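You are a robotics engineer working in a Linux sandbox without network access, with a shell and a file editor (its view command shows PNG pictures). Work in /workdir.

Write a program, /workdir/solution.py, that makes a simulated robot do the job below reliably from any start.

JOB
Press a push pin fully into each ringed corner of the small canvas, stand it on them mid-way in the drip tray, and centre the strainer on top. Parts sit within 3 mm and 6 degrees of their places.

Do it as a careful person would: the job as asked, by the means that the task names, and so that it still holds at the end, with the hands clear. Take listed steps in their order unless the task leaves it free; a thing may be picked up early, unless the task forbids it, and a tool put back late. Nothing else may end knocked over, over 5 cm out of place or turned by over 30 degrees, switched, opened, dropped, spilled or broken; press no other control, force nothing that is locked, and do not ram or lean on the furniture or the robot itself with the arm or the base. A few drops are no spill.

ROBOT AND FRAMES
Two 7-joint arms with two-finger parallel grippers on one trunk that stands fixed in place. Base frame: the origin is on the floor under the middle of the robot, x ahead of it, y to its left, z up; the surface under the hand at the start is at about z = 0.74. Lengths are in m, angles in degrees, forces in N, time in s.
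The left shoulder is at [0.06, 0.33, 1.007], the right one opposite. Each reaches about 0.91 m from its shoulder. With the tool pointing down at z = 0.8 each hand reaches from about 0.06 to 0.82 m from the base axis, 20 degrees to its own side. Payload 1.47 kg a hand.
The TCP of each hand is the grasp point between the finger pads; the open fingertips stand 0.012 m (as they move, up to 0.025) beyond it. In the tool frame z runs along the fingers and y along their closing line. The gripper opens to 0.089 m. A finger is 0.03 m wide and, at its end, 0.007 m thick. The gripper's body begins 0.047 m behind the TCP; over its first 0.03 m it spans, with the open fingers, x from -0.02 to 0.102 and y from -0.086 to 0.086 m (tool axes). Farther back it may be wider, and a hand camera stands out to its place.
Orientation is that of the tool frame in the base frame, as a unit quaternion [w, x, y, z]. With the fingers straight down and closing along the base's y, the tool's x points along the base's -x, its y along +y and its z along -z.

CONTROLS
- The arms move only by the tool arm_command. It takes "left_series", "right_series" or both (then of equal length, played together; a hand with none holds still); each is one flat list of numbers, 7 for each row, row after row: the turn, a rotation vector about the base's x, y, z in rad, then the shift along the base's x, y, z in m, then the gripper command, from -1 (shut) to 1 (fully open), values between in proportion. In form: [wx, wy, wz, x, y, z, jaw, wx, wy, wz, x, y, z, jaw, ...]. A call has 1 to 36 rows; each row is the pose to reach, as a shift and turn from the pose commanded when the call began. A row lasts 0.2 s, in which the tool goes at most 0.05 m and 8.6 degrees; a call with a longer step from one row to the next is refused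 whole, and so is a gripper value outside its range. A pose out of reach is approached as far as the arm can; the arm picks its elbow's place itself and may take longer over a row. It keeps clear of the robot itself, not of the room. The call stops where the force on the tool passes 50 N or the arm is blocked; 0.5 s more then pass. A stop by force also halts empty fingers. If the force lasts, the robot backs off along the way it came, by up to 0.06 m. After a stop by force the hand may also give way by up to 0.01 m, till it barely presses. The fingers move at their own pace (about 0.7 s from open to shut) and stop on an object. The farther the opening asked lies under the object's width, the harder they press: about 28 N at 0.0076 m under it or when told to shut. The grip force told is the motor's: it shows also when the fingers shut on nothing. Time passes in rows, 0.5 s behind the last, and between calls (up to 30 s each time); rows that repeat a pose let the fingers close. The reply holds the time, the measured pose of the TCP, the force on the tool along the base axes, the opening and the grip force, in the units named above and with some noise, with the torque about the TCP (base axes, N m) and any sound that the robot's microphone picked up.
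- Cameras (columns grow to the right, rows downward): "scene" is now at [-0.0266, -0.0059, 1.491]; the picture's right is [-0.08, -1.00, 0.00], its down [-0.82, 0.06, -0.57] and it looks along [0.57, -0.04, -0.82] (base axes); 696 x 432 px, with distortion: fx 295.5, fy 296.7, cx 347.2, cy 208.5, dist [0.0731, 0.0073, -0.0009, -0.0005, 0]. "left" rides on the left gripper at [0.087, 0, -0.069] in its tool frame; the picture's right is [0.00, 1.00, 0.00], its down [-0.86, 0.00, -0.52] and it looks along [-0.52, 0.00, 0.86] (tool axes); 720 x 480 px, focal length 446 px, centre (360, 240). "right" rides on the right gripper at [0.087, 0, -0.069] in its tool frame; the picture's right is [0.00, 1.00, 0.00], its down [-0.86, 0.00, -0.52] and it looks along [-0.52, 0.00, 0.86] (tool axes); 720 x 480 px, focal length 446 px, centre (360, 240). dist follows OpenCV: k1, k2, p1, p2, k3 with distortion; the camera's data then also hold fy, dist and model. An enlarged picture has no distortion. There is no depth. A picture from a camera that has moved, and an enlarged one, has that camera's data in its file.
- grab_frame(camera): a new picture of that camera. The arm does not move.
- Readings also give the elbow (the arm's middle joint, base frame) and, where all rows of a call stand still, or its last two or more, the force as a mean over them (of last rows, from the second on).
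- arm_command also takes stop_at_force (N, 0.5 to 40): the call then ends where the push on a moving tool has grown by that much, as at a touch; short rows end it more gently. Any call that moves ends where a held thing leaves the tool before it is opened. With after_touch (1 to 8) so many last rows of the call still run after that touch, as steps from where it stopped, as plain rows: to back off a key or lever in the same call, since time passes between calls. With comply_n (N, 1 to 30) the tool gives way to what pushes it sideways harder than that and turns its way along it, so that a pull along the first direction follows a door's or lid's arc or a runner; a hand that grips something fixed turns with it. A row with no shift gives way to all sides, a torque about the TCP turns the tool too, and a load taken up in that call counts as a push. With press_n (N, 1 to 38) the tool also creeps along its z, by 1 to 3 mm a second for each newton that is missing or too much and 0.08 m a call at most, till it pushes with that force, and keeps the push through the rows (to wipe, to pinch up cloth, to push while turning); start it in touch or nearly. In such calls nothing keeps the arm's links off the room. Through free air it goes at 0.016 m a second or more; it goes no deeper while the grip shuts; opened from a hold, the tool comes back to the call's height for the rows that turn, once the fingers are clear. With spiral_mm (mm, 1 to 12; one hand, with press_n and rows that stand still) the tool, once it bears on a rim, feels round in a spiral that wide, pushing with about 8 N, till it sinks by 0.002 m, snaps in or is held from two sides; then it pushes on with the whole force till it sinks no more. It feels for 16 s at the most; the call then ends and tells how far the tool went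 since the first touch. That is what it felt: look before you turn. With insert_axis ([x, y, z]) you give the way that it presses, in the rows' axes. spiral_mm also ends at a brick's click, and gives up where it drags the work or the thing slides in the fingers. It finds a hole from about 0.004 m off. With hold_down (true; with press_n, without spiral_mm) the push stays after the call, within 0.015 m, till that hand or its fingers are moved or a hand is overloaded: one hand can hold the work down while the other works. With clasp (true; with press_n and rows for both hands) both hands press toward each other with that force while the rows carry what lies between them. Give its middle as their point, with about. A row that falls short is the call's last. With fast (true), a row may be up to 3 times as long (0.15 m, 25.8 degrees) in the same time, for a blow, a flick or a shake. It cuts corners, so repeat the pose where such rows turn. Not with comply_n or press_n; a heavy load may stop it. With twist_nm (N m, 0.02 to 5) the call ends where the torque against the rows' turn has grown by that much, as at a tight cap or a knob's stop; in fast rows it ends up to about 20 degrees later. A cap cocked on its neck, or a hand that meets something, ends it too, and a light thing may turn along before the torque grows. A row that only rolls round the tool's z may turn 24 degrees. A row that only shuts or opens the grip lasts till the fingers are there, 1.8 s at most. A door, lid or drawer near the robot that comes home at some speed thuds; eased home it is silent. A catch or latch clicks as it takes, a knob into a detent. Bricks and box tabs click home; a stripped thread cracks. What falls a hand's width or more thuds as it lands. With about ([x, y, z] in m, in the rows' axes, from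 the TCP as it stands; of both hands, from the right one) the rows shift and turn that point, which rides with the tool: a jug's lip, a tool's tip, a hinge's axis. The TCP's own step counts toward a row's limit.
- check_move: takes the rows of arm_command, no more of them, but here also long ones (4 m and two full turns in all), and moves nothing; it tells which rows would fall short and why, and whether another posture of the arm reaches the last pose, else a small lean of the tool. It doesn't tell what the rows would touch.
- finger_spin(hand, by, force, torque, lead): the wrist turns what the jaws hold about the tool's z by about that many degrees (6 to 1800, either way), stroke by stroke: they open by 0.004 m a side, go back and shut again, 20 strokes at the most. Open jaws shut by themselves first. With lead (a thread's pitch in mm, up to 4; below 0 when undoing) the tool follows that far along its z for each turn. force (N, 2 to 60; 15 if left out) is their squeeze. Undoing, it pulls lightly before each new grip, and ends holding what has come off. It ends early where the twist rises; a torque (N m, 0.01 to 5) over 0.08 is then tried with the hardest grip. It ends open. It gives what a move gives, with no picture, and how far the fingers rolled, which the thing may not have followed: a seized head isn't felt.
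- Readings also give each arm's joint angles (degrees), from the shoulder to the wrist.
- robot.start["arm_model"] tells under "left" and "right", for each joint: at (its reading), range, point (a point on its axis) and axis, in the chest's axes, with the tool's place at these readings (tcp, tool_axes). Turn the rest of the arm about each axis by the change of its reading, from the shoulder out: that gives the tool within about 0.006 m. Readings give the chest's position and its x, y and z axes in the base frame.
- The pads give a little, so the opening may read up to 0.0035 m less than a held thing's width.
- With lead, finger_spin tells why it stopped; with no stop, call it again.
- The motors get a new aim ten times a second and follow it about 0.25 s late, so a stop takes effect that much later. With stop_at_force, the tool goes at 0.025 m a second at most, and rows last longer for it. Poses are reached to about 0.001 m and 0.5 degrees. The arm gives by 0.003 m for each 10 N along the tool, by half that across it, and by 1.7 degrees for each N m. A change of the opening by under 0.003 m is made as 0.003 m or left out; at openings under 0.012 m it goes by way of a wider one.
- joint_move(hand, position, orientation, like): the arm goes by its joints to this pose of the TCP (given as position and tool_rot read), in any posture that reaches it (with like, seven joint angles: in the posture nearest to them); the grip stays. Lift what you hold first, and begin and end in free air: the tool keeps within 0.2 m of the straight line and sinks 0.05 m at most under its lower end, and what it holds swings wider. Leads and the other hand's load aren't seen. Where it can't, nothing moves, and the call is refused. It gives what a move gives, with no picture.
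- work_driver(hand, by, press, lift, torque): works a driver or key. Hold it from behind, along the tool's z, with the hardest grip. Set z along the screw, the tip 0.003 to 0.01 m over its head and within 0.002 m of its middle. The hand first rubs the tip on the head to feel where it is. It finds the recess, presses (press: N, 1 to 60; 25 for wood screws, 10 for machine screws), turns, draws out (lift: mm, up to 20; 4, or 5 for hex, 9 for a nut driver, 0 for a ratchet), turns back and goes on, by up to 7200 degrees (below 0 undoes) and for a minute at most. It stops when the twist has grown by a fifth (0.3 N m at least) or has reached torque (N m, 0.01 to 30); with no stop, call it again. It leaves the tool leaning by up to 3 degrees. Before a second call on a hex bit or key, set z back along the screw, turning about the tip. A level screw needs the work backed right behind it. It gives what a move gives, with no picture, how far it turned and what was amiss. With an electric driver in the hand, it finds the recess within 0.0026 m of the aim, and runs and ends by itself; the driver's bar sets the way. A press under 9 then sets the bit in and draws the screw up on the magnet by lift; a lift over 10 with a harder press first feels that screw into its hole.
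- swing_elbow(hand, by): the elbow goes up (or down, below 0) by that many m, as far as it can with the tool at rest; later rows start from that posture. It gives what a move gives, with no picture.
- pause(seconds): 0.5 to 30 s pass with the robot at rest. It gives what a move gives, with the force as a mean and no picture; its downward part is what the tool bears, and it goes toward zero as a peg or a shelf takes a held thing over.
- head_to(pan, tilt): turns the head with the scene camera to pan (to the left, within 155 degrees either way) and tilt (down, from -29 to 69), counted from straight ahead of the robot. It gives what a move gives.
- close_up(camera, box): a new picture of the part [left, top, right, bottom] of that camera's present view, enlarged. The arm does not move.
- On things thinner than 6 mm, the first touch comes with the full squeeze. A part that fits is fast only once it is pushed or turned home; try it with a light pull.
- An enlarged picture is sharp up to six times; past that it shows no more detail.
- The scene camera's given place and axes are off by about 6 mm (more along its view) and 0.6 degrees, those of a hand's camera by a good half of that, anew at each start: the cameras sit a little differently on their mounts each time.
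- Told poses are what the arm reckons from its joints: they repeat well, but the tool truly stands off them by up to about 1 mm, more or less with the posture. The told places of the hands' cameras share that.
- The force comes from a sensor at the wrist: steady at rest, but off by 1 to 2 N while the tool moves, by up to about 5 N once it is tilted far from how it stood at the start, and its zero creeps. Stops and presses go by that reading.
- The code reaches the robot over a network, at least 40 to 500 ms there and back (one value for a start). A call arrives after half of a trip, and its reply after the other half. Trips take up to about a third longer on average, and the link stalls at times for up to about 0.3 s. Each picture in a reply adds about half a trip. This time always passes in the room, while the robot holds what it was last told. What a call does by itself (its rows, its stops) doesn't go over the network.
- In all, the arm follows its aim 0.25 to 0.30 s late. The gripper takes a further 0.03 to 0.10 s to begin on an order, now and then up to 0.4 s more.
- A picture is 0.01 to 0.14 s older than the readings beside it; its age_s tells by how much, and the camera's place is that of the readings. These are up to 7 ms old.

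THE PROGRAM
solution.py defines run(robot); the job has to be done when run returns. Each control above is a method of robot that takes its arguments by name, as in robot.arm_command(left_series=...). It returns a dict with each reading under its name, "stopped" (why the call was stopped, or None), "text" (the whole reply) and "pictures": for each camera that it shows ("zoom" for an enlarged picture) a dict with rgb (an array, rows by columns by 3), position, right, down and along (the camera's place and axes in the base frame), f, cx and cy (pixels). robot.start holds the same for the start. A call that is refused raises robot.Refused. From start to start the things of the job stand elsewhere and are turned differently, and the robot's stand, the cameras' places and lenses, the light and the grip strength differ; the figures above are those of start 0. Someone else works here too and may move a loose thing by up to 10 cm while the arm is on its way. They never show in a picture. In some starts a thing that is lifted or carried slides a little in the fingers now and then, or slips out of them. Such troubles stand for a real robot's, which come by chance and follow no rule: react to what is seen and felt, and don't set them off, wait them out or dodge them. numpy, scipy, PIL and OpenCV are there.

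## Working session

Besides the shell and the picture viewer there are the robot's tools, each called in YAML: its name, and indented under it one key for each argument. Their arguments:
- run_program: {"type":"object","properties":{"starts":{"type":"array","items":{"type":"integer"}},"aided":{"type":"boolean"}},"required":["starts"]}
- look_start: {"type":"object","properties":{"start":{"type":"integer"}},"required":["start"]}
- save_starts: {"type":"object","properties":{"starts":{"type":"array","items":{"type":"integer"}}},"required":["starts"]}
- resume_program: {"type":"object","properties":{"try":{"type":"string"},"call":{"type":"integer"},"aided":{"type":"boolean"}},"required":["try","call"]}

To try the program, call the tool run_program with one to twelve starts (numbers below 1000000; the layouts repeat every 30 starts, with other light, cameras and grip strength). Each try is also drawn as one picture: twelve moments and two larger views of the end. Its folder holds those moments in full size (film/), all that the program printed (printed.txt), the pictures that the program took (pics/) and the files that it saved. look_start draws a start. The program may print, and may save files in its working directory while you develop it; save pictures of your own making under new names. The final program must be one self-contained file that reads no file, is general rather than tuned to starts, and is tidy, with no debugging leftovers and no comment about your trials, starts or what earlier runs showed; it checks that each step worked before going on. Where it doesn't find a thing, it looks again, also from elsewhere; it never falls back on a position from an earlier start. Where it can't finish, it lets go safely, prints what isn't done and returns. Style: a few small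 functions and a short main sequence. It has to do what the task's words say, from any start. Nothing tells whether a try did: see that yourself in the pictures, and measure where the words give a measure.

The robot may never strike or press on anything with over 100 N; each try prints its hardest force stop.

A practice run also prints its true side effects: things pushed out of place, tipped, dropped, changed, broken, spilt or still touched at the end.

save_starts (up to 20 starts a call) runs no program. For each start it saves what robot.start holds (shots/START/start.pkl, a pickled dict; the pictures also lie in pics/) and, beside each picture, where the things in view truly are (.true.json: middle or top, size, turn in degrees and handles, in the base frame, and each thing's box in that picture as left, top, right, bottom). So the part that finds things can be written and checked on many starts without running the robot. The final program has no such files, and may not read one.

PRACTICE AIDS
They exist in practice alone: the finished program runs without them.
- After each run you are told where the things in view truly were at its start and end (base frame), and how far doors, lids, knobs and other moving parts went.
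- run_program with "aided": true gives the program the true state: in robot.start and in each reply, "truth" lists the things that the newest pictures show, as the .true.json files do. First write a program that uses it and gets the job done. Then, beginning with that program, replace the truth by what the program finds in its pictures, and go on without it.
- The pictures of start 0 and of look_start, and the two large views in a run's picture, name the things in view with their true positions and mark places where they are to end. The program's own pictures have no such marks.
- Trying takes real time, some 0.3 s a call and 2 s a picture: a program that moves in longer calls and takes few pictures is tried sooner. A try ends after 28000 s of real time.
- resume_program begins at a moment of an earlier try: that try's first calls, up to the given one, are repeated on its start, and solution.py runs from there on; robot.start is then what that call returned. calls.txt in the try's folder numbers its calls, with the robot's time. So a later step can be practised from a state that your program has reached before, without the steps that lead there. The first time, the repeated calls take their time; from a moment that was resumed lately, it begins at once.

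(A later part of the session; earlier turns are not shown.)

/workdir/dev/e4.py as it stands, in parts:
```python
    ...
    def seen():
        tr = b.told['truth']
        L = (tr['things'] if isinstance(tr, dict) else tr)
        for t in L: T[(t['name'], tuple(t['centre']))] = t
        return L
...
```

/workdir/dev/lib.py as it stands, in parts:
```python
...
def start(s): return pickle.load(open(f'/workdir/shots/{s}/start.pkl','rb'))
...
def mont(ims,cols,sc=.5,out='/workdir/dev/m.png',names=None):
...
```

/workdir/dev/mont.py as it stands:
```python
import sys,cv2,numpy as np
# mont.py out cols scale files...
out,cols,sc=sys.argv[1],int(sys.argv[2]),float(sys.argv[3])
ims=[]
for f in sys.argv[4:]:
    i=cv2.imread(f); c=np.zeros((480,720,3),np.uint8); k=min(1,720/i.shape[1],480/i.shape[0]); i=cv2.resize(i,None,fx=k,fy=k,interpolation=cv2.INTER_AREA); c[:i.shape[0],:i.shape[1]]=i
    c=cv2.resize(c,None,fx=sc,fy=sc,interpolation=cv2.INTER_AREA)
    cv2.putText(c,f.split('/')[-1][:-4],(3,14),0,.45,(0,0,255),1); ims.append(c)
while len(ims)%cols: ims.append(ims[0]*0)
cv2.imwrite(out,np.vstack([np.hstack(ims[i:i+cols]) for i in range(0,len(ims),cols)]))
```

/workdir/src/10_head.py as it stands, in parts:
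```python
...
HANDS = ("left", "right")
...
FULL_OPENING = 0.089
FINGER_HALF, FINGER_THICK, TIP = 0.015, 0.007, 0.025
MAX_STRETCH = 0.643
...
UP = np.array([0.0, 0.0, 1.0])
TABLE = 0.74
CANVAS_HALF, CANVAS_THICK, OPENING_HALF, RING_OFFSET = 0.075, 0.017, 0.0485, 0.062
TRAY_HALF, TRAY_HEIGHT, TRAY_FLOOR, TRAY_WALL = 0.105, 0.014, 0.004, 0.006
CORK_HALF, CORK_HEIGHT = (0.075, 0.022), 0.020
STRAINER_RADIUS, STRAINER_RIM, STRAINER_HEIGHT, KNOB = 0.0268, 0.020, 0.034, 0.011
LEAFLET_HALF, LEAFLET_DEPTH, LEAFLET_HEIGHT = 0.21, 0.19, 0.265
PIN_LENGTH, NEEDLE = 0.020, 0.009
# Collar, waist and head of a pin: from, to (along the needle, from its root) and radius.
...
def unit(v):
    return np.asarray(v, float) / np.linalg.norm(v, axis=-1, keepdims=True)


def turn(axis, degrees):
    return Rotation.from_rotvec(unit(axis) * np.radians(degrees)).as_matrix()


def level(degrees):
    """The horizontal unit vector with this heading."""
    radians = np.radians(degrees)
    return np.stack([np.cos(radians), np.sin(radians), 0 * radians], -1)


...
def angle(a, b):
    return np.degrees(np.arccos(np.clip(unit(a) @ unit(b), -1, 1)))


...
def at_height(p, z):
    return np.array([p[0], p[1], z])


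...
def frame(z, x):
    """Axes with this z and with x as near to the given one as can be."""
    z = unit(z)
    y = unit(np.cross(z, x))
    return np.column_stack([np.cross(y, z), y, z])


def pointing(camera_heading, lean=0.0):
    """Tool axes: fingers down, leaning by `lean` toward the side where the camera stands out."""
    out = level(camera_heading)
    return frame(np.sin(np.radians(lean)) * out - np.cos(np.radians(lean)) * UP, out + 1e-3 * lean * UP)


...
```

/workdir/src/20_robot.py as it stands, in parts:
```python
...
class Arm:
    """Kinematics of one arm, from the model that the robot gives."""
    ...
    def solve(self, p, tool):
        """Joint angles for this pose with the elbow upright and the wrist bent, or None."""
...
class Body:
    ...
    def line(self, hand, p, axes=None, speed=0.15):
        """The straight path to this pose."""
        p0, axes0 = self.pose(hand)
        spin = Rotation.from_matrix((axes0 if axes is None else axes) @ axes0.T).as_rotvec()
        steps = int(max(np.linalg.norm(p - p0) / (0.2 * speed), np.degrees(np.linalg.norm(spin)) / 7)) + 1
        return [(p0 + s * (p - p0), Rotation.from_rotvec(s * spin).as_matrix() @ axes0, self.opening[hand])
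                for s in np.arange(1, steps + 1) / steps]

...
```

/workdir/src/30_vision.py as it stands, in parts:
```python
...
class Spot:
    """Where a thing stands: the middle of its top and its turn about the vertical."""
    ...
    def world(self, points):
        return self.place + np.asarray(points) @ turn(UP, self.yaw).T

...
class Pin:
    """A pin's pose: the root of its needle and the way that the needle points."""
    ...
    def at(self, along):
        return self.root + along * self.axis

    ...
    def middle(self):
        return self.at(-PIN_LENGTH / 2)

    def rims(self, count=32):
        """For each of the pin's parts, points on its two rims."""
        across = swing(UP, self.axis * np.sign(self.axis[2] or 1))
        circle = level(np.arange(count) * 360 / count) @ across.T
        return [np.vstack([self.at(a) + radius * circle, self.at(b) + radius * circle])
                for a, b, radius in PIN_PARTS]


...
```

resume_program:
  try: "011_start9"
  call: 45
  aided: true

```text
start 9: the program ran to its end; ended at 121 s after 47 calls; force stops 0; side effects: none; picture: runs/013_start9/film.png
truly, at the start (base frame, m): small white canvas middle [0.502, -0.023, 0.748], turned 3.0 degrees; pouring strainer middle [0.738, -0.057, 0.757], turned 166.0 degrees; large push pin middle [0.624, 0.134, 0.751], turned 25.0 degrees; large push pin middle [0.691, 0.147, 0.751], turned 90.0 degrees; large push pin middle [0.624, -0.044, 0.747], turned 16.0 degrees; large push pin middle [0.666, 0.044, 0.751], turned -127.0 degrees; cork block middle [0.485, 0.147, 0.75], turned 0.0 degrees; canvas leaflet middle [0.617, 0.364, 0.873], turned -3.0 degrees; drip tray middle [0.705, 0.102, 0.747], turned 0.0 degrees
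truly, at the end (base frame, m): small white canvas middle [0.501, -0.024, 0.748], turned 3.0 degrees; pouring strainer middle [0.738, -0.057, 0.757], turned 166.0 degrees; large push pin middle [0.624, 0.134, 0.751], turned 25.0 degrees; large push pin middle [0.691, 0.147, 0.751], turned 90.0 degrees; large push pin middle [0.56, 0.042, 0.762], turned 96.0 degrees; large push pin middle [0.666, 0.044, 0.751], turned -127.0 degrees; cork block middle [0.485, 0.147, 0.75], turned 0.0 degrees; drip tray middle [0.705, 0.102, 0.747], turned 0.0 degrees; canvas leaflet middle [0.617, 0.364, 0.873], turned -3.0 degrees; medium divider middle [0.955, -0.007, 0.775], turned 0.0 degrees; slotted block middle [0.955, 0.057, 0.751], turned 0.0 degrees
423, 0.7971] F [-1.4, -0.1, 6.8] w 0.0137 28  []
7 l 88.0 [0.5608, 0.0424, 0.797] F [0.0, -0.9, 7.5] w 0.0137 27  []
[([0.561, 0.041, 0.769], 4, 99.0)] [-0.0295 -0.111  -0.1105]
8 l 89.2 [0.5608, 0.0425, 0.797] F [-0.1, -0.9, 7.6] w 0.0137 28  []
9 l 90.3 [0.5609, 0.0426, 0.7967] F [-0.8, -0.4, 9.6] w 0.0137 28  []
10 l 91.3 [0.5612, 0.0424, 0.7959] F [-1.3, 0.8, 9.9] w 0.0137 28  []
11 l 92.4 [0.561, 0.0425, 0.7958] F [-0.2, 0.0, 10.5] w 0.0137 28  []
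[([0.561, 0.041, 0.768], 4, 98.0)] [-0.199  -0.3033 -0.3314]
12 l 93.6 [0.5611, 0.0424, 0.7957] F [-0.5, 0.2, 11.6] w 0.0137 28  []
13 l 94.6 [0.5615, 0.0424, 0.7954] F [0.6, 0.3, 12.2] w 0.0137 28  []
14 l 95.7 [0.5614, 0.0425, 0.7951] F [0.8, 0.5, 14.0] w 0.0137 28  []
15 l 96.7 [0.5614, 0.0425, 0.7949] F [0.8, -0.2, 15.1] w 0.0137 28  []
[([0.561, 0.041, 0.767], 4, 98.0)] [-0.3615 -0.023  -0.3319]
16 l 97.9 [0.561, 0.0422, 0.7949] F [2.2, -0.4, 14.6] w 0.0137 28  []
17 l 99.0 [0.5612, 0.0421, 0.7947] F [1.9, 0.0, 15.8] w 0.0137 28  []
18 l 100.0 [0.5609, 0.0426, 0.7943] F [0.8, 0.5, 17.9] w 0.0137 28  []
19 l 101.1 [0.5609, 0.0425, 0.7909] F [2.4, -0.6, 13.8] w 0.0137 28  ['heard: snap']
[([0.56, 0.041, 0.763], 4, 98.0)] [-0.1697 -0.1923 -0.1103]
20 l 102.3 [0.5608, 0.0424, 0.7908] F [2.1, -0.2, 14.3] w 0.0137 28  []
21 l 103.4 [0.5607, 0.0424, 0.7907] F [1.2, 0.2, 16.3] w 0.0137 28  []
22 l 104.4 [0.5606, 0.0424, 0.7907] F [0.5, 0.6, 17.8] w 0.0137 28  []
23 l 105.5 [0.5606, 0.0423, 0.7906] F [-0.2, 1.1, 19.5] w 0.0137 28  []
[([0.56, 0.041, 0.762], 4, 98.0)] [-0.081   0.1404  0.1399]
24 l 106.7 [0.5604, 0.0423, 0.7904] F [-0.3, 0.2, 20.9] w 0.0137 28  []
25 l 107.7 [0.5607, 0.0425, 0.7903] F [-1.5, 1.3, 22.7] w 0.0137 28  []
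26 l 108.7 [0.561, 0.0424, 0.79] F [-1.6, 1.2, 23.5] w 0.0137 28  []
27 l 109.8 [0.561, 0.0423, 0.7898] F [-0.3, 1.2, 23.0] w 0.0137 28  []
[([0.56, 0.041, 0.762], 5, 97.0)] [ 0.1695  0.1912 -0.473 ]
28 l 111.0 [0.5611, 0.042, 0.7889] F [-0.7, 1.2, 23.3] w 0.0137 28  []
29 l 112.0 [0.5609, 0.0424, 0.788] F [-0.8, 0.3, 23.7] w 0.0137 28  []
30 l 113.1 [0.5606, 0.0424, 0.7872] F [-0.7, 0.3, 23.7] w 0.0137 28  []
31 l 114.1 [0.5603, 0.0424, 0.7866] F [-0.6, 0.4, 23.8] w 0.0137 27  []
[([0.56, 0.041, 0.762], 2, 96.0)] [ 0.0812 -0.1408 -0.3319]
32 l 115.3 [0.5606, 0.0424, 0.7843] F [-1.3, 0.1, 23.5] w 0.0137 27  []
33 l 116.3 [0.5609, 0.0424, 0.7839] F [-2.7, 0.6, 25.6] w 0.0137 28  []
 l 118.4 [0.5605, 0.0427, 0.7842] F [-0.2, -0.1, 0.0] w 0.0304 0  []
[([0.56, 0.042, 0.762], 0, 96.0)]
```

```bash
cd /workdir; head -14 runs/013_start9/printed.txt | cut -c1-150; P=runs/013_start9/pics; python3 dev/mont.py dev/m.png 3 0.55 $(ls $P/*zoom.png | tail -6)
```

```text
keys []
 l 78.6 [0.5611, 0.0421, 0.8041] F [-0.2, 0.2, 0.0] w 0.0137 28  ['4.00 times; it has an f, cx and cy of its own']
 l 79.6 [0.561, 0.0428, 0.8005] F [0.0, 0.1, 0.0] w 0.0137 28  []
0 l 80.6 [0.5614, 0.0419, 0.7998] F [0.2, 0.1, 0.0] w 0.0137 28  []
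1 l 81.7 [0.5614, 0.0419, 0.7994] F [-0.2, 0.4, 1.5] w 0.0137 28  []
2 l 82.7 [0.5606, 0.0424, 0.7989] F [0.9, -0.6, 2.7] w 0.0137 28  []
3 l 83.7 [0.561, 0.0425, 0.7985] F [-0.2, 0.3, 3.4] w 0.0137 28  []
[([0.561, 0.041, 0.77], 4, 99.0)] [-0.1626  0.2805 -0.0005]
4 l 84.9 [0.5607, 0.0419, 0.7975] F [0.2, 0.5, 4.7] w 0.0137 28  []
5 l 86.0 [0.5607, 0.0423, 0.7972] F [-0.6, -0.2, 5.0] w 0.0137 28  []
6 l 87.0 [0.5609, 0.0423, 0.7971] F [-1.4, -0.1, 6.8] w 0.0137 28  []
7 l 88.0 [0.5608, 0.0424, 0.797] F [0.0, -0.9, 7.5] w 0.0137 27  []
[([0.561, 0.041, 0.769], 4, 99.0)] [-0.0295 -0.111  -0.1105]
8 l 89.2 [0.5608, 0.0425, 0.797] F [-0.1, -0.9, 7.6] w 0.0137 28  []
```

View /workdir/dev/m.png

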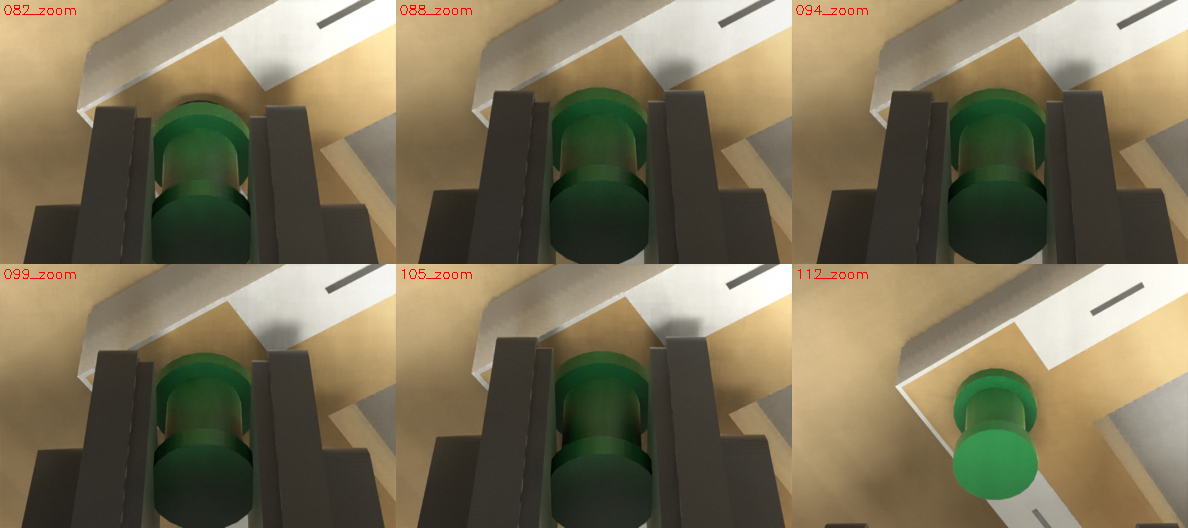

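```bash
cd /workdir; cat > src/40_room.py <<'EOF'


# ---------------------------------------------------------------- what is in the way

def grid(*ranges, step):
    """Points that fill a box, at most `step` apart."""
    ticks = [np.linspace(a, b, int(np.ceil(abs(b - a) / step)) + 1) for a, b in ranges]
    return np.stack(np.meshgrid(*ticks), -1).reshape(-1, len(ranges))


def pad_outline():
    """Points round a finger's pad, in the tool's x-z plane."""
    radius = 0.004
    corner = [FINGER_HALF - radius, 0, TIP - radius] + radius * level(np.arange(0, 91, 30.0))[:, [0, 2, 1]]
    half = np.vstack([corner, grid((FINGER_HALF, FINGER_HALF), (0, 0), (-0.015, 0.016), step=0.006),
                      grid((0.002, 0.007), (0, 0), (TIP, TIP), step=0.005)])
    return np.vstack([half, half * [-1, 1, 1]])


def finger_points(opening):
    """Points on the fingers' ends, in the tool frame."""
    finger = np.vstack([pad_outline(), pad_outline() + [0, FINGER_THICK, 0],
                        grid((-0.008, 0.008), (0.0135, 0.0135), (-0.015, 0.017), step=0.008)])
    finger += [0, opening / 2, -3.8 * max(0, opening - 0.03) ** 2]
    return np.vstack([finger, finger * [1, -1, 1]])


def hand_points(opening):
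    """Points on the whole hand with its camera, in the tool frame."""
    knuckle = 0.055 + 0.35 * opening
    link = np.linspace([0, opening / 2 + 0.02, -0.012], [0, knuckle, -0.04], 5)
    links = np.vstack([link * [1, y, 1] + [x, 0, 0] for x in (-0.015, 0.015) for y in (-1, 1)])
    return np.vstack([finger_points(opening), links,
                      grid((-0.02, 0.02), (-knuckle, knuckle), (-0.06, -0.045), step=0.02),
                      grid((-0.056, 0.04), (-0.05, 0.05), (-0.12, -0.08), step=0.04),
                      grid((0.072, 0.106), (-0.014, 0.014), (-0.1, -0.06), step=0.02)])


def beside_or_above(sideways, upward):
    """The distance from a thing that stands on the table, given those from its outline and its top."""
    return np.where((sideways > 0) & (upward > 0), np.hypot(sideways, upward), np.maximum(sideways, upward))


def outside_box(local, half, corner=0.0):
    """The horizontal distance from a rectangle's outline; below zero inside."""
    over = np.abs(local[..., :2]) - half + corner
    return beside_or_above(over[..., 0], over[..., 1]) - corner


@dataclass
class Room:
    """Where the things were last seen."""
    canvas: Spot = None
    tray: Spot = None
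    strainer: Spot = None
    cork: Spot = None
    leaflet: Spot = None
    loose: list = field(default_factory=list)

    def floor(self, points):
        """The height of the surface that a pin would lie on."""
        height = np.full(np.shape(points)[:-1], TABLE)
        for spot, half, thick in ((self.tray, TRAY_HALF, TRAY_FLOOR), (self.canvas, CANVAS_HALF, FABRIC)):
            if spot:
                height = np.maximum(height, TABLE + thick * (outside_box(spot.local(points), half) < 0))
        return height

    def gap(self, points, pins=()):
        """How far these points are from everything that stands on the table."""
        gaps = [np.full(np.shape(points)[:-1], 1.0)]
        if self.tray:
            rim = np.abs(outside_box(self.tray.local(points), TRAY_HALF, 0.014) + TRAY_WALL / 2) - TRAY_WALL / 2
            gaps.append(beside_or_above(rim, points[..., 2] - TABLE - TRAY_HEIGHT))
        if self.canvas:
            local = self.canvas.local(points)
            bars = np.maximum(outside_box(local, CANVAS_HALF), -outside_box(local, OPENING_HALF))
            gaps.append(beside_or_above(bars, local[..., 2]))
        if self.cork:
            local = self.cork.local(points)
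            gaps.append(beside_or_above(outside_box(local, CORK_HALF), local[..., 2]))
        if self.strainer:
            local = self.strainer.local(points)
            gaps.append(beside_or_above(np.hypot(local[..., 0], local[..., 1]) - STRAINER_RADIUS,
                                        local[..., 2] - STRAINER_HEIGHT + STRAINER_RIM))
        if self.leaflet:
            u, v, w = np.moveaxis(self.leaflet.local(points), -1, 0)
            before = (w * LEAFLET_DEPTH - v * LEAFLET_HEIGHT) / np.hypot(LEAFLET_DEPTH, LEAFLET_HEIGHT)
            gaps.append(np.maximum.reduce([before, np.abs(u) - LEAFLET_HALF, w - LEAFLET_HEIGHT]) - 0.004)
        for pin in pins:
            along = (points - pin.middle) @ pin.axis
            across = np.linalg.norm(points - pin.middle - along[..., None] * pin.axis, axis=-1)
            gaps.append(beside_or_above(across - PIN_RADIUS, np.abs(along) - PIN_LENGTH / 2))
        return np.min(gaps, 0)
EOF
cat > src/50_grasp.py <<'EOF'


# ---------------------------------------------------------------- how to take a pin

@dataclass
class Grasp:
    """A pose to take a pin in. By the "collar" it can be handed over, by the "head" it can be pressed
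    in at once, and in any other way ("body") it can only be laid down somewhere better."""
    part: str
    place: np.ndarray
    axes: np.ndarray
    width: float
    merit: float
    hand: str = None

    @property
    def opening(self):
        return self.width + 2 * PLAY


def overhang(held):
    """How far from the needle's root toward the head the pads reach, for a pin given in the tool frame."""
    offsets = pad_outline() - held.root
    along = -offsets @ held.axis
    near = np.linalg.norm(offsets + along[:, None] * held.axis, axis=1) < FINGER_HALF + 0.003
    return along[near].max()


def pin_holds(pin):
    """Yields (part, tool axes, the pin's point between the pads, its width) for hands that point downward."""
    across = frame(pin.axis, [1, 0, 0] if abs(pin.axis[2]) > 0.95 else UP)[:, 1]
    for roll in range(0, 360, 30 if abs(pin.axis[2]) > 0.95 else 10):
        y = turn(pin.axis, roll) @ across
        for slant in range(-180, 180, 10):
            z = turn(y, slant) @ pin.axis
            if angle(z, -UP) < MAX_LEAN:
                axes = np.column_stack([np.cross(y, z), y, z])
                if abs(slant) <= 20:
                    yield "head", axes, pin.at(-0.0185), 0.014
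                else:
                    yield "collar" if abs(slant) >= 80 else "body", axes, pin.at(-0.0015), 2 * PIN_RADIUS
        for y, z in ((pin.axis, y), (-pin.axis, y)):
            if angle(z, -UP) < MAX_LEAN:
                yield "body", np.column_stack([np.cross(y, z), y, z]), pin.at((NEEDLE - PIN_LENGTH) / 2), PIN_LENGTH + NEEDLE


def pin_grasps(room, pin, neighbours):
    """The ways in which the open fingers fit round this pin, the best first."""
    grasps = []
    spots = grid((-0.012, 0.012), (0, 0), (TIP - 0.009, TIP - 0.002), step=0.001)
    spots = spots[np.round(spots[:, 0] * 1e3) % 2 == 0]
    hold = np.minimum(FINGER_HALF - np.abs(spots[:, 0]), TIP - spots[:, 2])
    for part, axes, point, width in pin_holds(pin):
        places = point - spots @ axes.T
        fingers = places[:, None] + finger_points(width + 2 * PLAY) @ axes.T
        free = room.gap(fingers, neighbours).min(1)
        fits = (free > 0.0008) & ((fingers[..., 2] - room.floor(fingers)).min(1) > 0.0002)
        merits = (1e3 * (np.minimum(hold, 0.006) + 1.5 * np.minimum(free, 0.004)) - 0.06 * angle(axes[:, 2], -UP)
                  - 1.5 * (width > 0.02) - 20 * np.abs(spots[:, 0]) * (part == "head"))
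        for k in np.flatnonzero(fits):
            held = Pin((pin.root - places[k]) @ axes, pin.axis @ axes)
            firm = hold[k] > 0.0035 and (part != "collar" or overhang(held) < 0.0085)
            kind = part if firm else "body"
            grasps.append(Grasp(kind, places[k], axes, width, merits[k] + 4 * (kind != "body")))
    return sorted(grasps, key=lambda grasp: -grasp.merit)
EOF
python3 - <<'EOF'
import re
p='/workdir/src/10_head.py'; s=open(p).read()
s=s.replace("FINGER_HALF, FINGER_THICK, TIP = 0.015, 0.007, 0.025","FINGER_HALF, FINGER_THICK, TIP = 0.0155, 0.007, 0.025\nPLAY = 0.004\nMAX_LEAN = 33")
s=s.replace("CANVAS_HALF, CANVAS_THICK, OPENING_HALF, RING_OFFSET = 0.075, 0.017, 0.0485, 0.062","CANVAS_HALF, CANVAS_THICK, FABRIC, OPENING_HALF, RING_OFFSET = 0.075, 0.017, 0.002, 0.0485, 0.062")
s=s.replace("PIN_LENGTH, NEEDLE = 0.020, 0.009","PIN_LENGTH, PIN_RADIUS, NEEDLE = 0.020, 0.0075, 0.009")
open(p,'w').write(s)
EOF
cat > dev/t5.py <<'EOF'
exec(open('dev/lib.py').read())
import sys,time
def layout(s):
    th={}
    for c in ['scene','left','right']:
        for t in json.load(open(f'shots/{s}/pics/000_{c}.true.json'))['things']: th[(t['name'],tuple(t['centre']))]=t
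    T=list(th.values()); R=Room()
    def g(n,z):
        t=[t for t in T if n in t['name']]
        return Spot(at_height(t[0]['centre'],z),t[0]['yaw']) if t else None
    R.canvas=g('white canvas',.757);R.cork=g('cork',.76);R.tray=g('tray',.753) or Spot(R.cork.world([.22,-.045,-.007]),R.cork.yaw);R.strainer=g('strainer',.76);R.leaflet=g('leaflet',.74)
    if R.leaflet: R.leaflet.place=R.leaflet.world([0,-.0965,0])
    pins=[]
    for t in T:
        if 'pin' in t['name']:
            a=unit(np.sin(np.radians(t['tilt']))*level(t['yaw']+90)-np.cos(np.radians(t['tilt']))*UP)
            p=Pin(np.array(t['centre'])+.0055*a,a)
            if t['tilt']==92: p.root[2]=R.floor(p.middle)+.0075
            pins.append(p)
    return R,pins
if __name__=='__main__':
  arms={h:Arm(h,start(0)) for h in HANDS}
  for s in range(30):
    R,pins=layout(s); out=[]
    for p in pins:
        t0=time.time(); G=pin_grasps(R,p,[q for q in pins if q is not p]); bad=set(); best=None
        for g in G:
            if id(g.axes) in bad: continue
            for h in HANDS:
                if all(arms[h].solve(g.place-d*g.axes[:,2],g.axes) is not None for d in (0,.05)): g.hand=h;break
            if g.hand: best=g;break
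            bad.add(id(g.axes))
        out.append('NONE(%d)'%len(G) if best is None else f"{best.part[:3]}{'E' if best.width>.02 else ''} {best.hand[0]} m{best.merit:.1f} L{angle(best.axes[:,2],-UP):.0f}")
    print(s,' | '.join(out),round(time.time()-t0,1))
EOF
python3 dev/t5.py
```

```text
0 col l m15.4 L2 | bodE l m6.4 L2 | col l m15.4 L2 | col l m12.7 L2 0.6
1 col l m15.4 L2 | bod l m11.9 L2 | col l m15.4 L2 | col l m9.1 L10 0.6
2 bod l m11.9 L2 | NONE(0) | NONE(0) | NONE(0) 0.6
3 col l m15.4 L2 | col l m15.4 L2 | col l m15.4 L2 | col l m15.4 L2 0.6
4 col l m13.2 L2 | bod l m1.9 L30 | col l m14.7 L2 | col l m15.4 L2 0.6
5 col l m15.4 L2 | col l m15.4 L2 | col l m15.4 L2 | col l m15.4 L2 0.6
6 col l m15.4 L2 | col l m15.4 L2 | col l m15.4 L2 | col l m15.4 L2 0.7
7 NONE(0) | col l m15.4 L2 | col r m15.4 L2 | col l m15.4 L2 0.6
8 col l m12.0 L10 | bodE l m9.7 L2 | col l m15.4 L2 | col l m15.4 L2 0.7
9 bodE l m7.9 L2 | col l m15.4 L2 | col l m15.4 L2 | col l m15.4 L2 0.8
10 col l m15.4 L2 | bod l m11.9 L2 | NONE(0) | col l m12.3 L2 0.7
11 bodE l m10.4 L2 | col l m15.4 L2 | col l m15.4 L2 | col r m14.9 L2 0.7
12 col l m15.4 L2 | col l m13.0 L10 | col l m15.4 L2 | bod l m10.8 L2 0.6
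13 bodE l m10.4 L2 | bod l m8.5 L2 | col l m15.4 L2 | bodE l m4.3 L10 0.6
14 col l m9.8 L10 | col r m15.4 L2 | col l m15.4 L2 | col l m15.4 L2 0.7
15 col l m15.4 L2 | bodE l m10.4 L2 | col l m15.4 L2 | col l m15.4 L2 0.7
16 col l m15.4 L2 | col l m11.7 L10 | col l m14.7 L2 | bod l m11.9 L2 0.7
17 col l m15.4 L2 | bod l m8.0 L2 | bod l m11.9 L1 | col l m16.0 L0 0.8
18 col l m12.5 L10 | bod l m5.8 L2 | col l m15.4 L2 | col l m12.2 L10 0.6
19 col l m15.4 L2 | bod l m11.9 L2 | hea l m15.8 L4 | col l m15.4 L2 0.7
20 col l m15.4 L2 | col l m15.4 L2 | col l m13.6 L2 | bodE l m7.8 L2 0.6
21 col l m15.4 L2 | col l m15.4 L2 | col l m15.4 L2 | col l m15.4 L2 0.7
22 col l m15.4 L2 | col l m15.4 L2 | col r m15.4 L2 | bod l m11.9 L2 0.7
23 col l m15.4 L2 | bod l m11.9 L2 | bodE l m10.4 L2 | col l m15.4 L2 0.7
24 col l m12.0 L2 | col l m15.4 L2 | col r m15.4 L2 | col r m13.4 L10 0.7
25 col l m15.4 L2 | col l m15.4 L2 | col l m15.4 L2 | bod l m11.4 L2 0.7
26 col l m15.4 L2 | col l m15.4 L2 | col l m15.4 L2 | bod l m11.9 L2 0.7
27 NONE(0) | col r m15.4 L2 | col l m15.4 L2 | col l m15.4 L2 0.6
28 NONE(0) | col l m15.4 L2 | bodE l m7.9 L2 | col r m13.3 L2 0.7
29 col l m15.4 L2 | bodE r m0.7 L30 | col r m15.4 L2 | col l m15.4 L2 0.7
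```

```bash
cd /workdir; cat > dev/t6.py <<'EOF'
__name__='x'
exec(open('dev/t5.py').read())
ims=[];names=[]
for s,i in [(2,1),(2,2),(2,3),(7,0),(10,2),(27,0),(28,0),(4,1),(29,1),(13,3),(18,1),(0,1),(17,1),(17,2),(1,1)]:
    R,pins=layout(s); p=pins[i]
    st=np.arange(-.05,.05,.0004); P=at_height(p.middle,0)+np.stack(np.meshgrid(st,-st,[.7505]),-1)[:,:,0]
    im=np.full(P.shape,230.); im[R.floor(P)>.743]=(150,160,180); im[R.gap(P)<0]=(90,60,40)
    for q in pins:
        for r in q.rims():
            px=((r-p.middle)[:,:2]*[1,-1]/.0004+125).astype(np.int32); cv2.fillConvexPoly(im,cv2.convexHull(px),(0,150,0))
        a,b_=[tuple(int(v) for v in (x-p.middle)[:2]*[1,-1]/.0004+125) for x in (q.root,q.at(.009))]; cv2.line(im,a,b_,(0,0,0),3)
    ims.append(im); names.append(f'{s} {p.middle[:2].round(2)} z{p.middle[2]:.3f}')
mont(ims,5,1,names=names)
EOF
python3 dev/t6.py
```

```text
(no output)
```

View /workdir/dev/m.png

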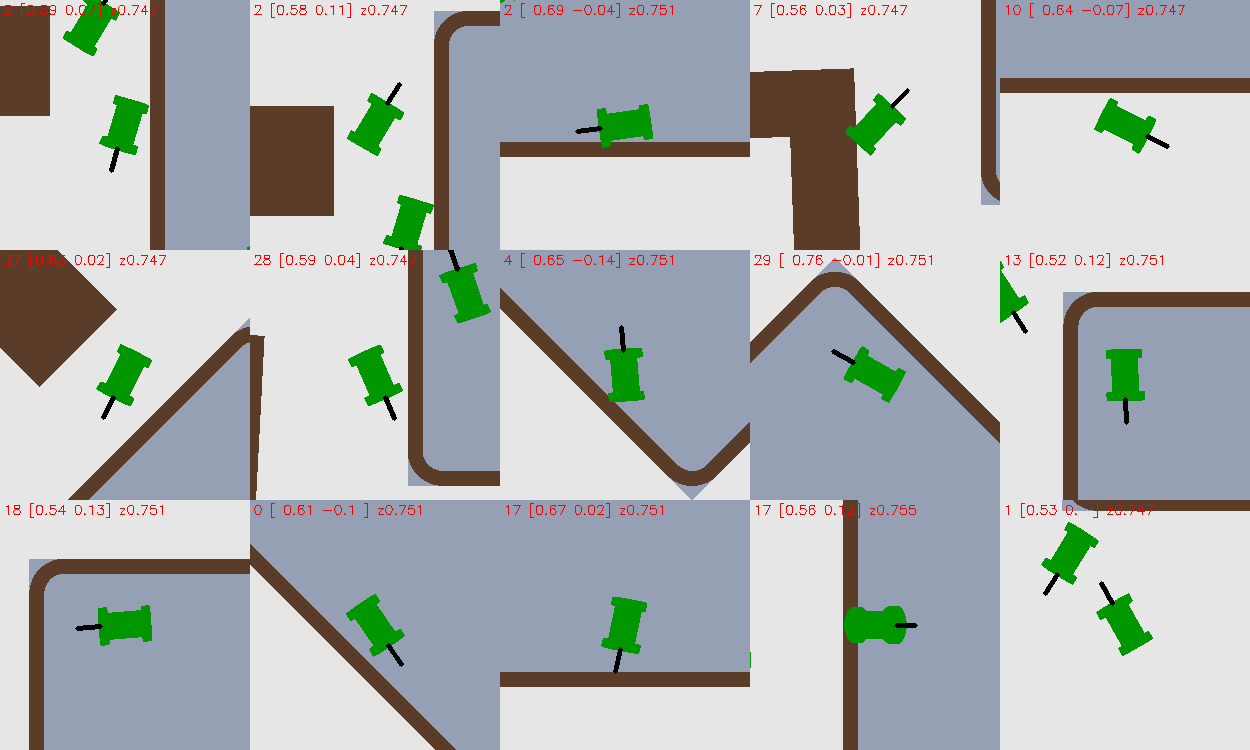

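```bash
cd /workdir; cat > src/50_grasp.py <<'EOF'


# ---------------------------------------------------------------- how to take a pin

@dataclass
class Grasp:
    """A pose to take a pin in. By the "collar" it can be handed over, by the "head" it can be pressed
    in at once, and in any other way ("body") it can only be laid down somewhere better."""
    part: str
    place: np.ndarray
    axes: np.ndarray
    width: float
    merit: float

    @property
    def opening(self):
        return self.width + 2 * PLAY


def overhang(held):
    """How far from the needle's root toward the head the pads reach, for a pin given in the tool frame."""
    offsets = pad_outline() - held.root
    along = -offsets @ held.axis
    near = np.linalg.norm(offsets + along[:, None] * held.axis, axis=1) < FINGER_HALF + 0.003
    return along[near].max()


def square_holds(pin):
    """Yields (part, tool axes, the two points that the pads touch) for pads that close across the pin."""
    upright = abs(pin.axis[2]) > 0.95
    across = frame(pin.axis, level(0) if upright else UP)[:, 1]
    for roll in range(0, 360, 30 if upright else 10):
        y = turn(pin.axis, roll) @ across
        for slant in range(-180, 180, 10):
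            z = turn(y, slant) @ pin.axis
            if angle(z, -UP) < MAX_LEAN:
                part = "head" if abs(slant) <= 20 else "collar" if abs(slant) >= 80 else "body"
                rim = pin.at(-0.0185 if part == "head" else -0.0015)
                yield part, frame(z, np.cross(y, z)), rim + np.outer([-1, 1], PIN_RADIUS * y)


def oblique_holds(pin):
    """The same for pads that close at any other angle to the pin."""
    outline = np.vstack(pin.rims() + [pin.at(NEEDLE)])
    for yaw in range(0, 360, 10):
        for lean in (0, -15, 15, -30, 30):
            axes = pointing(yaw, lean)
            if abs(axes[:, 1] @ pin.axis) > 0.2:
                yield "body", axes, outline[np.argsort(outline @ axes[:, 1])[[0, -1]]]


def pin_grasps(room, pin, neighbours, holds):
    """The ways in which the open fingers fit round this pin, the best first."""
    grasps = []
    spots = grid((-0.012, 0.012), (0, 0), (TIP - 0.01, TIP - 0.002), step=0.00101)[::2]
    for part, axes, contacts in holds(pin):
        half = np.diff(contacts @ axes, axis=0)[0] / 2
        hold = np.minimum(FINGER_HALF - abs(half[0]) - np.abs(spots[:, 0]), TIP - abs(half[2]) - spots[:, 2])
        places = contacts.mean(0) - spots @ axes.T
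        fingers = places[:, None] + finger_points(2 * (half[1] + PLAY)) @ axes.T
        fits = (hold > 0.0018) & (fingers[..., 2].min(1) > room.floor(pin.middle) + 0.0002)
        for k, free in zip(np.flatnonzero(fits), room.gap(fingers[fits], neighbours).min(1)):
            if free > 0.0008:
                held = Pin((pin.root - places[k]) @ axes, pin.axis @ axes)
                firm = hold[k] > 0.0035 and (part != "collar" or overhang(held) < 0.0085)
                kind = part if firm else "body"
                merit = (1e3 * (min(hold[k], 0.008 if kind == "head" else 0.006) + 1.5 * min(free, 0.004))
                         - 0.06 * angle(axes[:, 2], -UP) - 2 * (holds is oblique_holds) + 4 * (kind != "body"))
                grasps.append(Grasp(kind, places[k], axes, 2 * half[1], merit - 10 * abs(spots[k, 0])))
    return sorted(grasps, key=lambda grasp: -grasp.merit)
EOF
python3 - <<'EOF'
p='/workdir/dev/t5.py'; s=open(p).read()
s=s[:s.index("if __name__")]+'''if __name__=='__main__':
  arms={h:Arm(h,start(0)) for h in HANDS}
  for s in range(30):
    R,pins=layout(s); out=[]; t0=time.time()
    def plan(p):
      res=[]
      for holds in (square_holds,oblique_holds):
        G=pin_grasps(R,p,[q for q in pins if q is not p],holds); bad=set()
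        for g in G:
            if id(g.axes) in bad: continue
            g.hand=None; g.ob=holds is oblique_holds
            for h in HANDS:
                if all(arms[h].solve(g.place-d*g.axes[:,2],g.axes) is not None for d in (0,.05)): g.hand=h;break
            if g.hand: res.append(g);break
            bad.add(id(g.axes))
        if res and res[0].merit>10: break
      return max(res,key=lambda g:g.merit) if res else None
    while pins:
        B=[plan(p) for p in pins]; i=max(range(len(B)),key=lambda i:B[i].merit if B[i] else -99); best=B[i]; pins.pop(i)
        if best is None or best.merit<14: out.append('NONE' if best is None else f"{best.part[:3]}{'O' if best.ob else ''} {best.hand[0]} m{best.merit:.1f} L{angle(best.axes[:,2],-UP):.0f} w{best.width*1e3:.0f}")
    if out: print(s,' | '.join(out),round(time.time()-t0,1))
'''
open(p,'w').write(s)
EOF
python3 dev/t5.py
```

```text
0 col l m13.4 L2 w15 | bodO l m5.4 L0 w29 3.7
1 bod l m11.8 L2 w15 3.7
2 bod l m11.8 L2 w15 | bodO l m5.9 L0 w24 | bodO l m9.8 L0 w30 | NONE 5.8
4 bodO r m7.9 L0 w28 3.6
7 bodO l m4.8 L0 w26 3.8
8 col l m12.6 L10 w15 | bodO l m10.0 L0 w30 5.6
9 bodO l m9.9 L0 w29 3.6
10 col l m12.2 L10 w15 | bod l m11.9 L2 w15 | bodO l m10.0 L0 w29 2.8
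11 bodO l m10.0 L0 w29 2.9
12 col l m12.9 L10 w15 | col l m12.2 L2 w15 1.9
13 bod l m11.8 L2 w15 | bodO l m10.0 L0 w30 | bodO l m6.3 L0 w29 4.0
14 col l m10.2 L2 w15 1.7
15 bodO l m10.0 L0 w30 3.0
16 bod l m11.8 L2 w15 | col l m11.6 L10 w15 2.6
17 bod l m11.9 L1 w15 | bod l m7.9 L2 w15 3.4
18 col l m12.4 L2 w15 | col l m12.1 L10 w15 | bod l m5.8 L2 w15 2.8
19 bod l m11.8 L2 w15 2.4
20 col l m13.5 L2 w15 | bodO l m10.0 L0 w30 2.6
22 bod l m11.9 L2 w15 1.7
23 bod l m11.8 L2 w15 2.1
24 col r m13.3 L10 w15 | col l m12.7 L2 w15 2.7
25 bod l m11.3 L2 w15 2.2
26 bod l m11.8 L2 w15 2.3
27 bodO l m7.1 L0 w30 3.6
28 bodO l m9.9 L0 w30 | bodO l m4.2 L0 w29 3.8
29 bodO r m6.6 L15 w30 2.6
```

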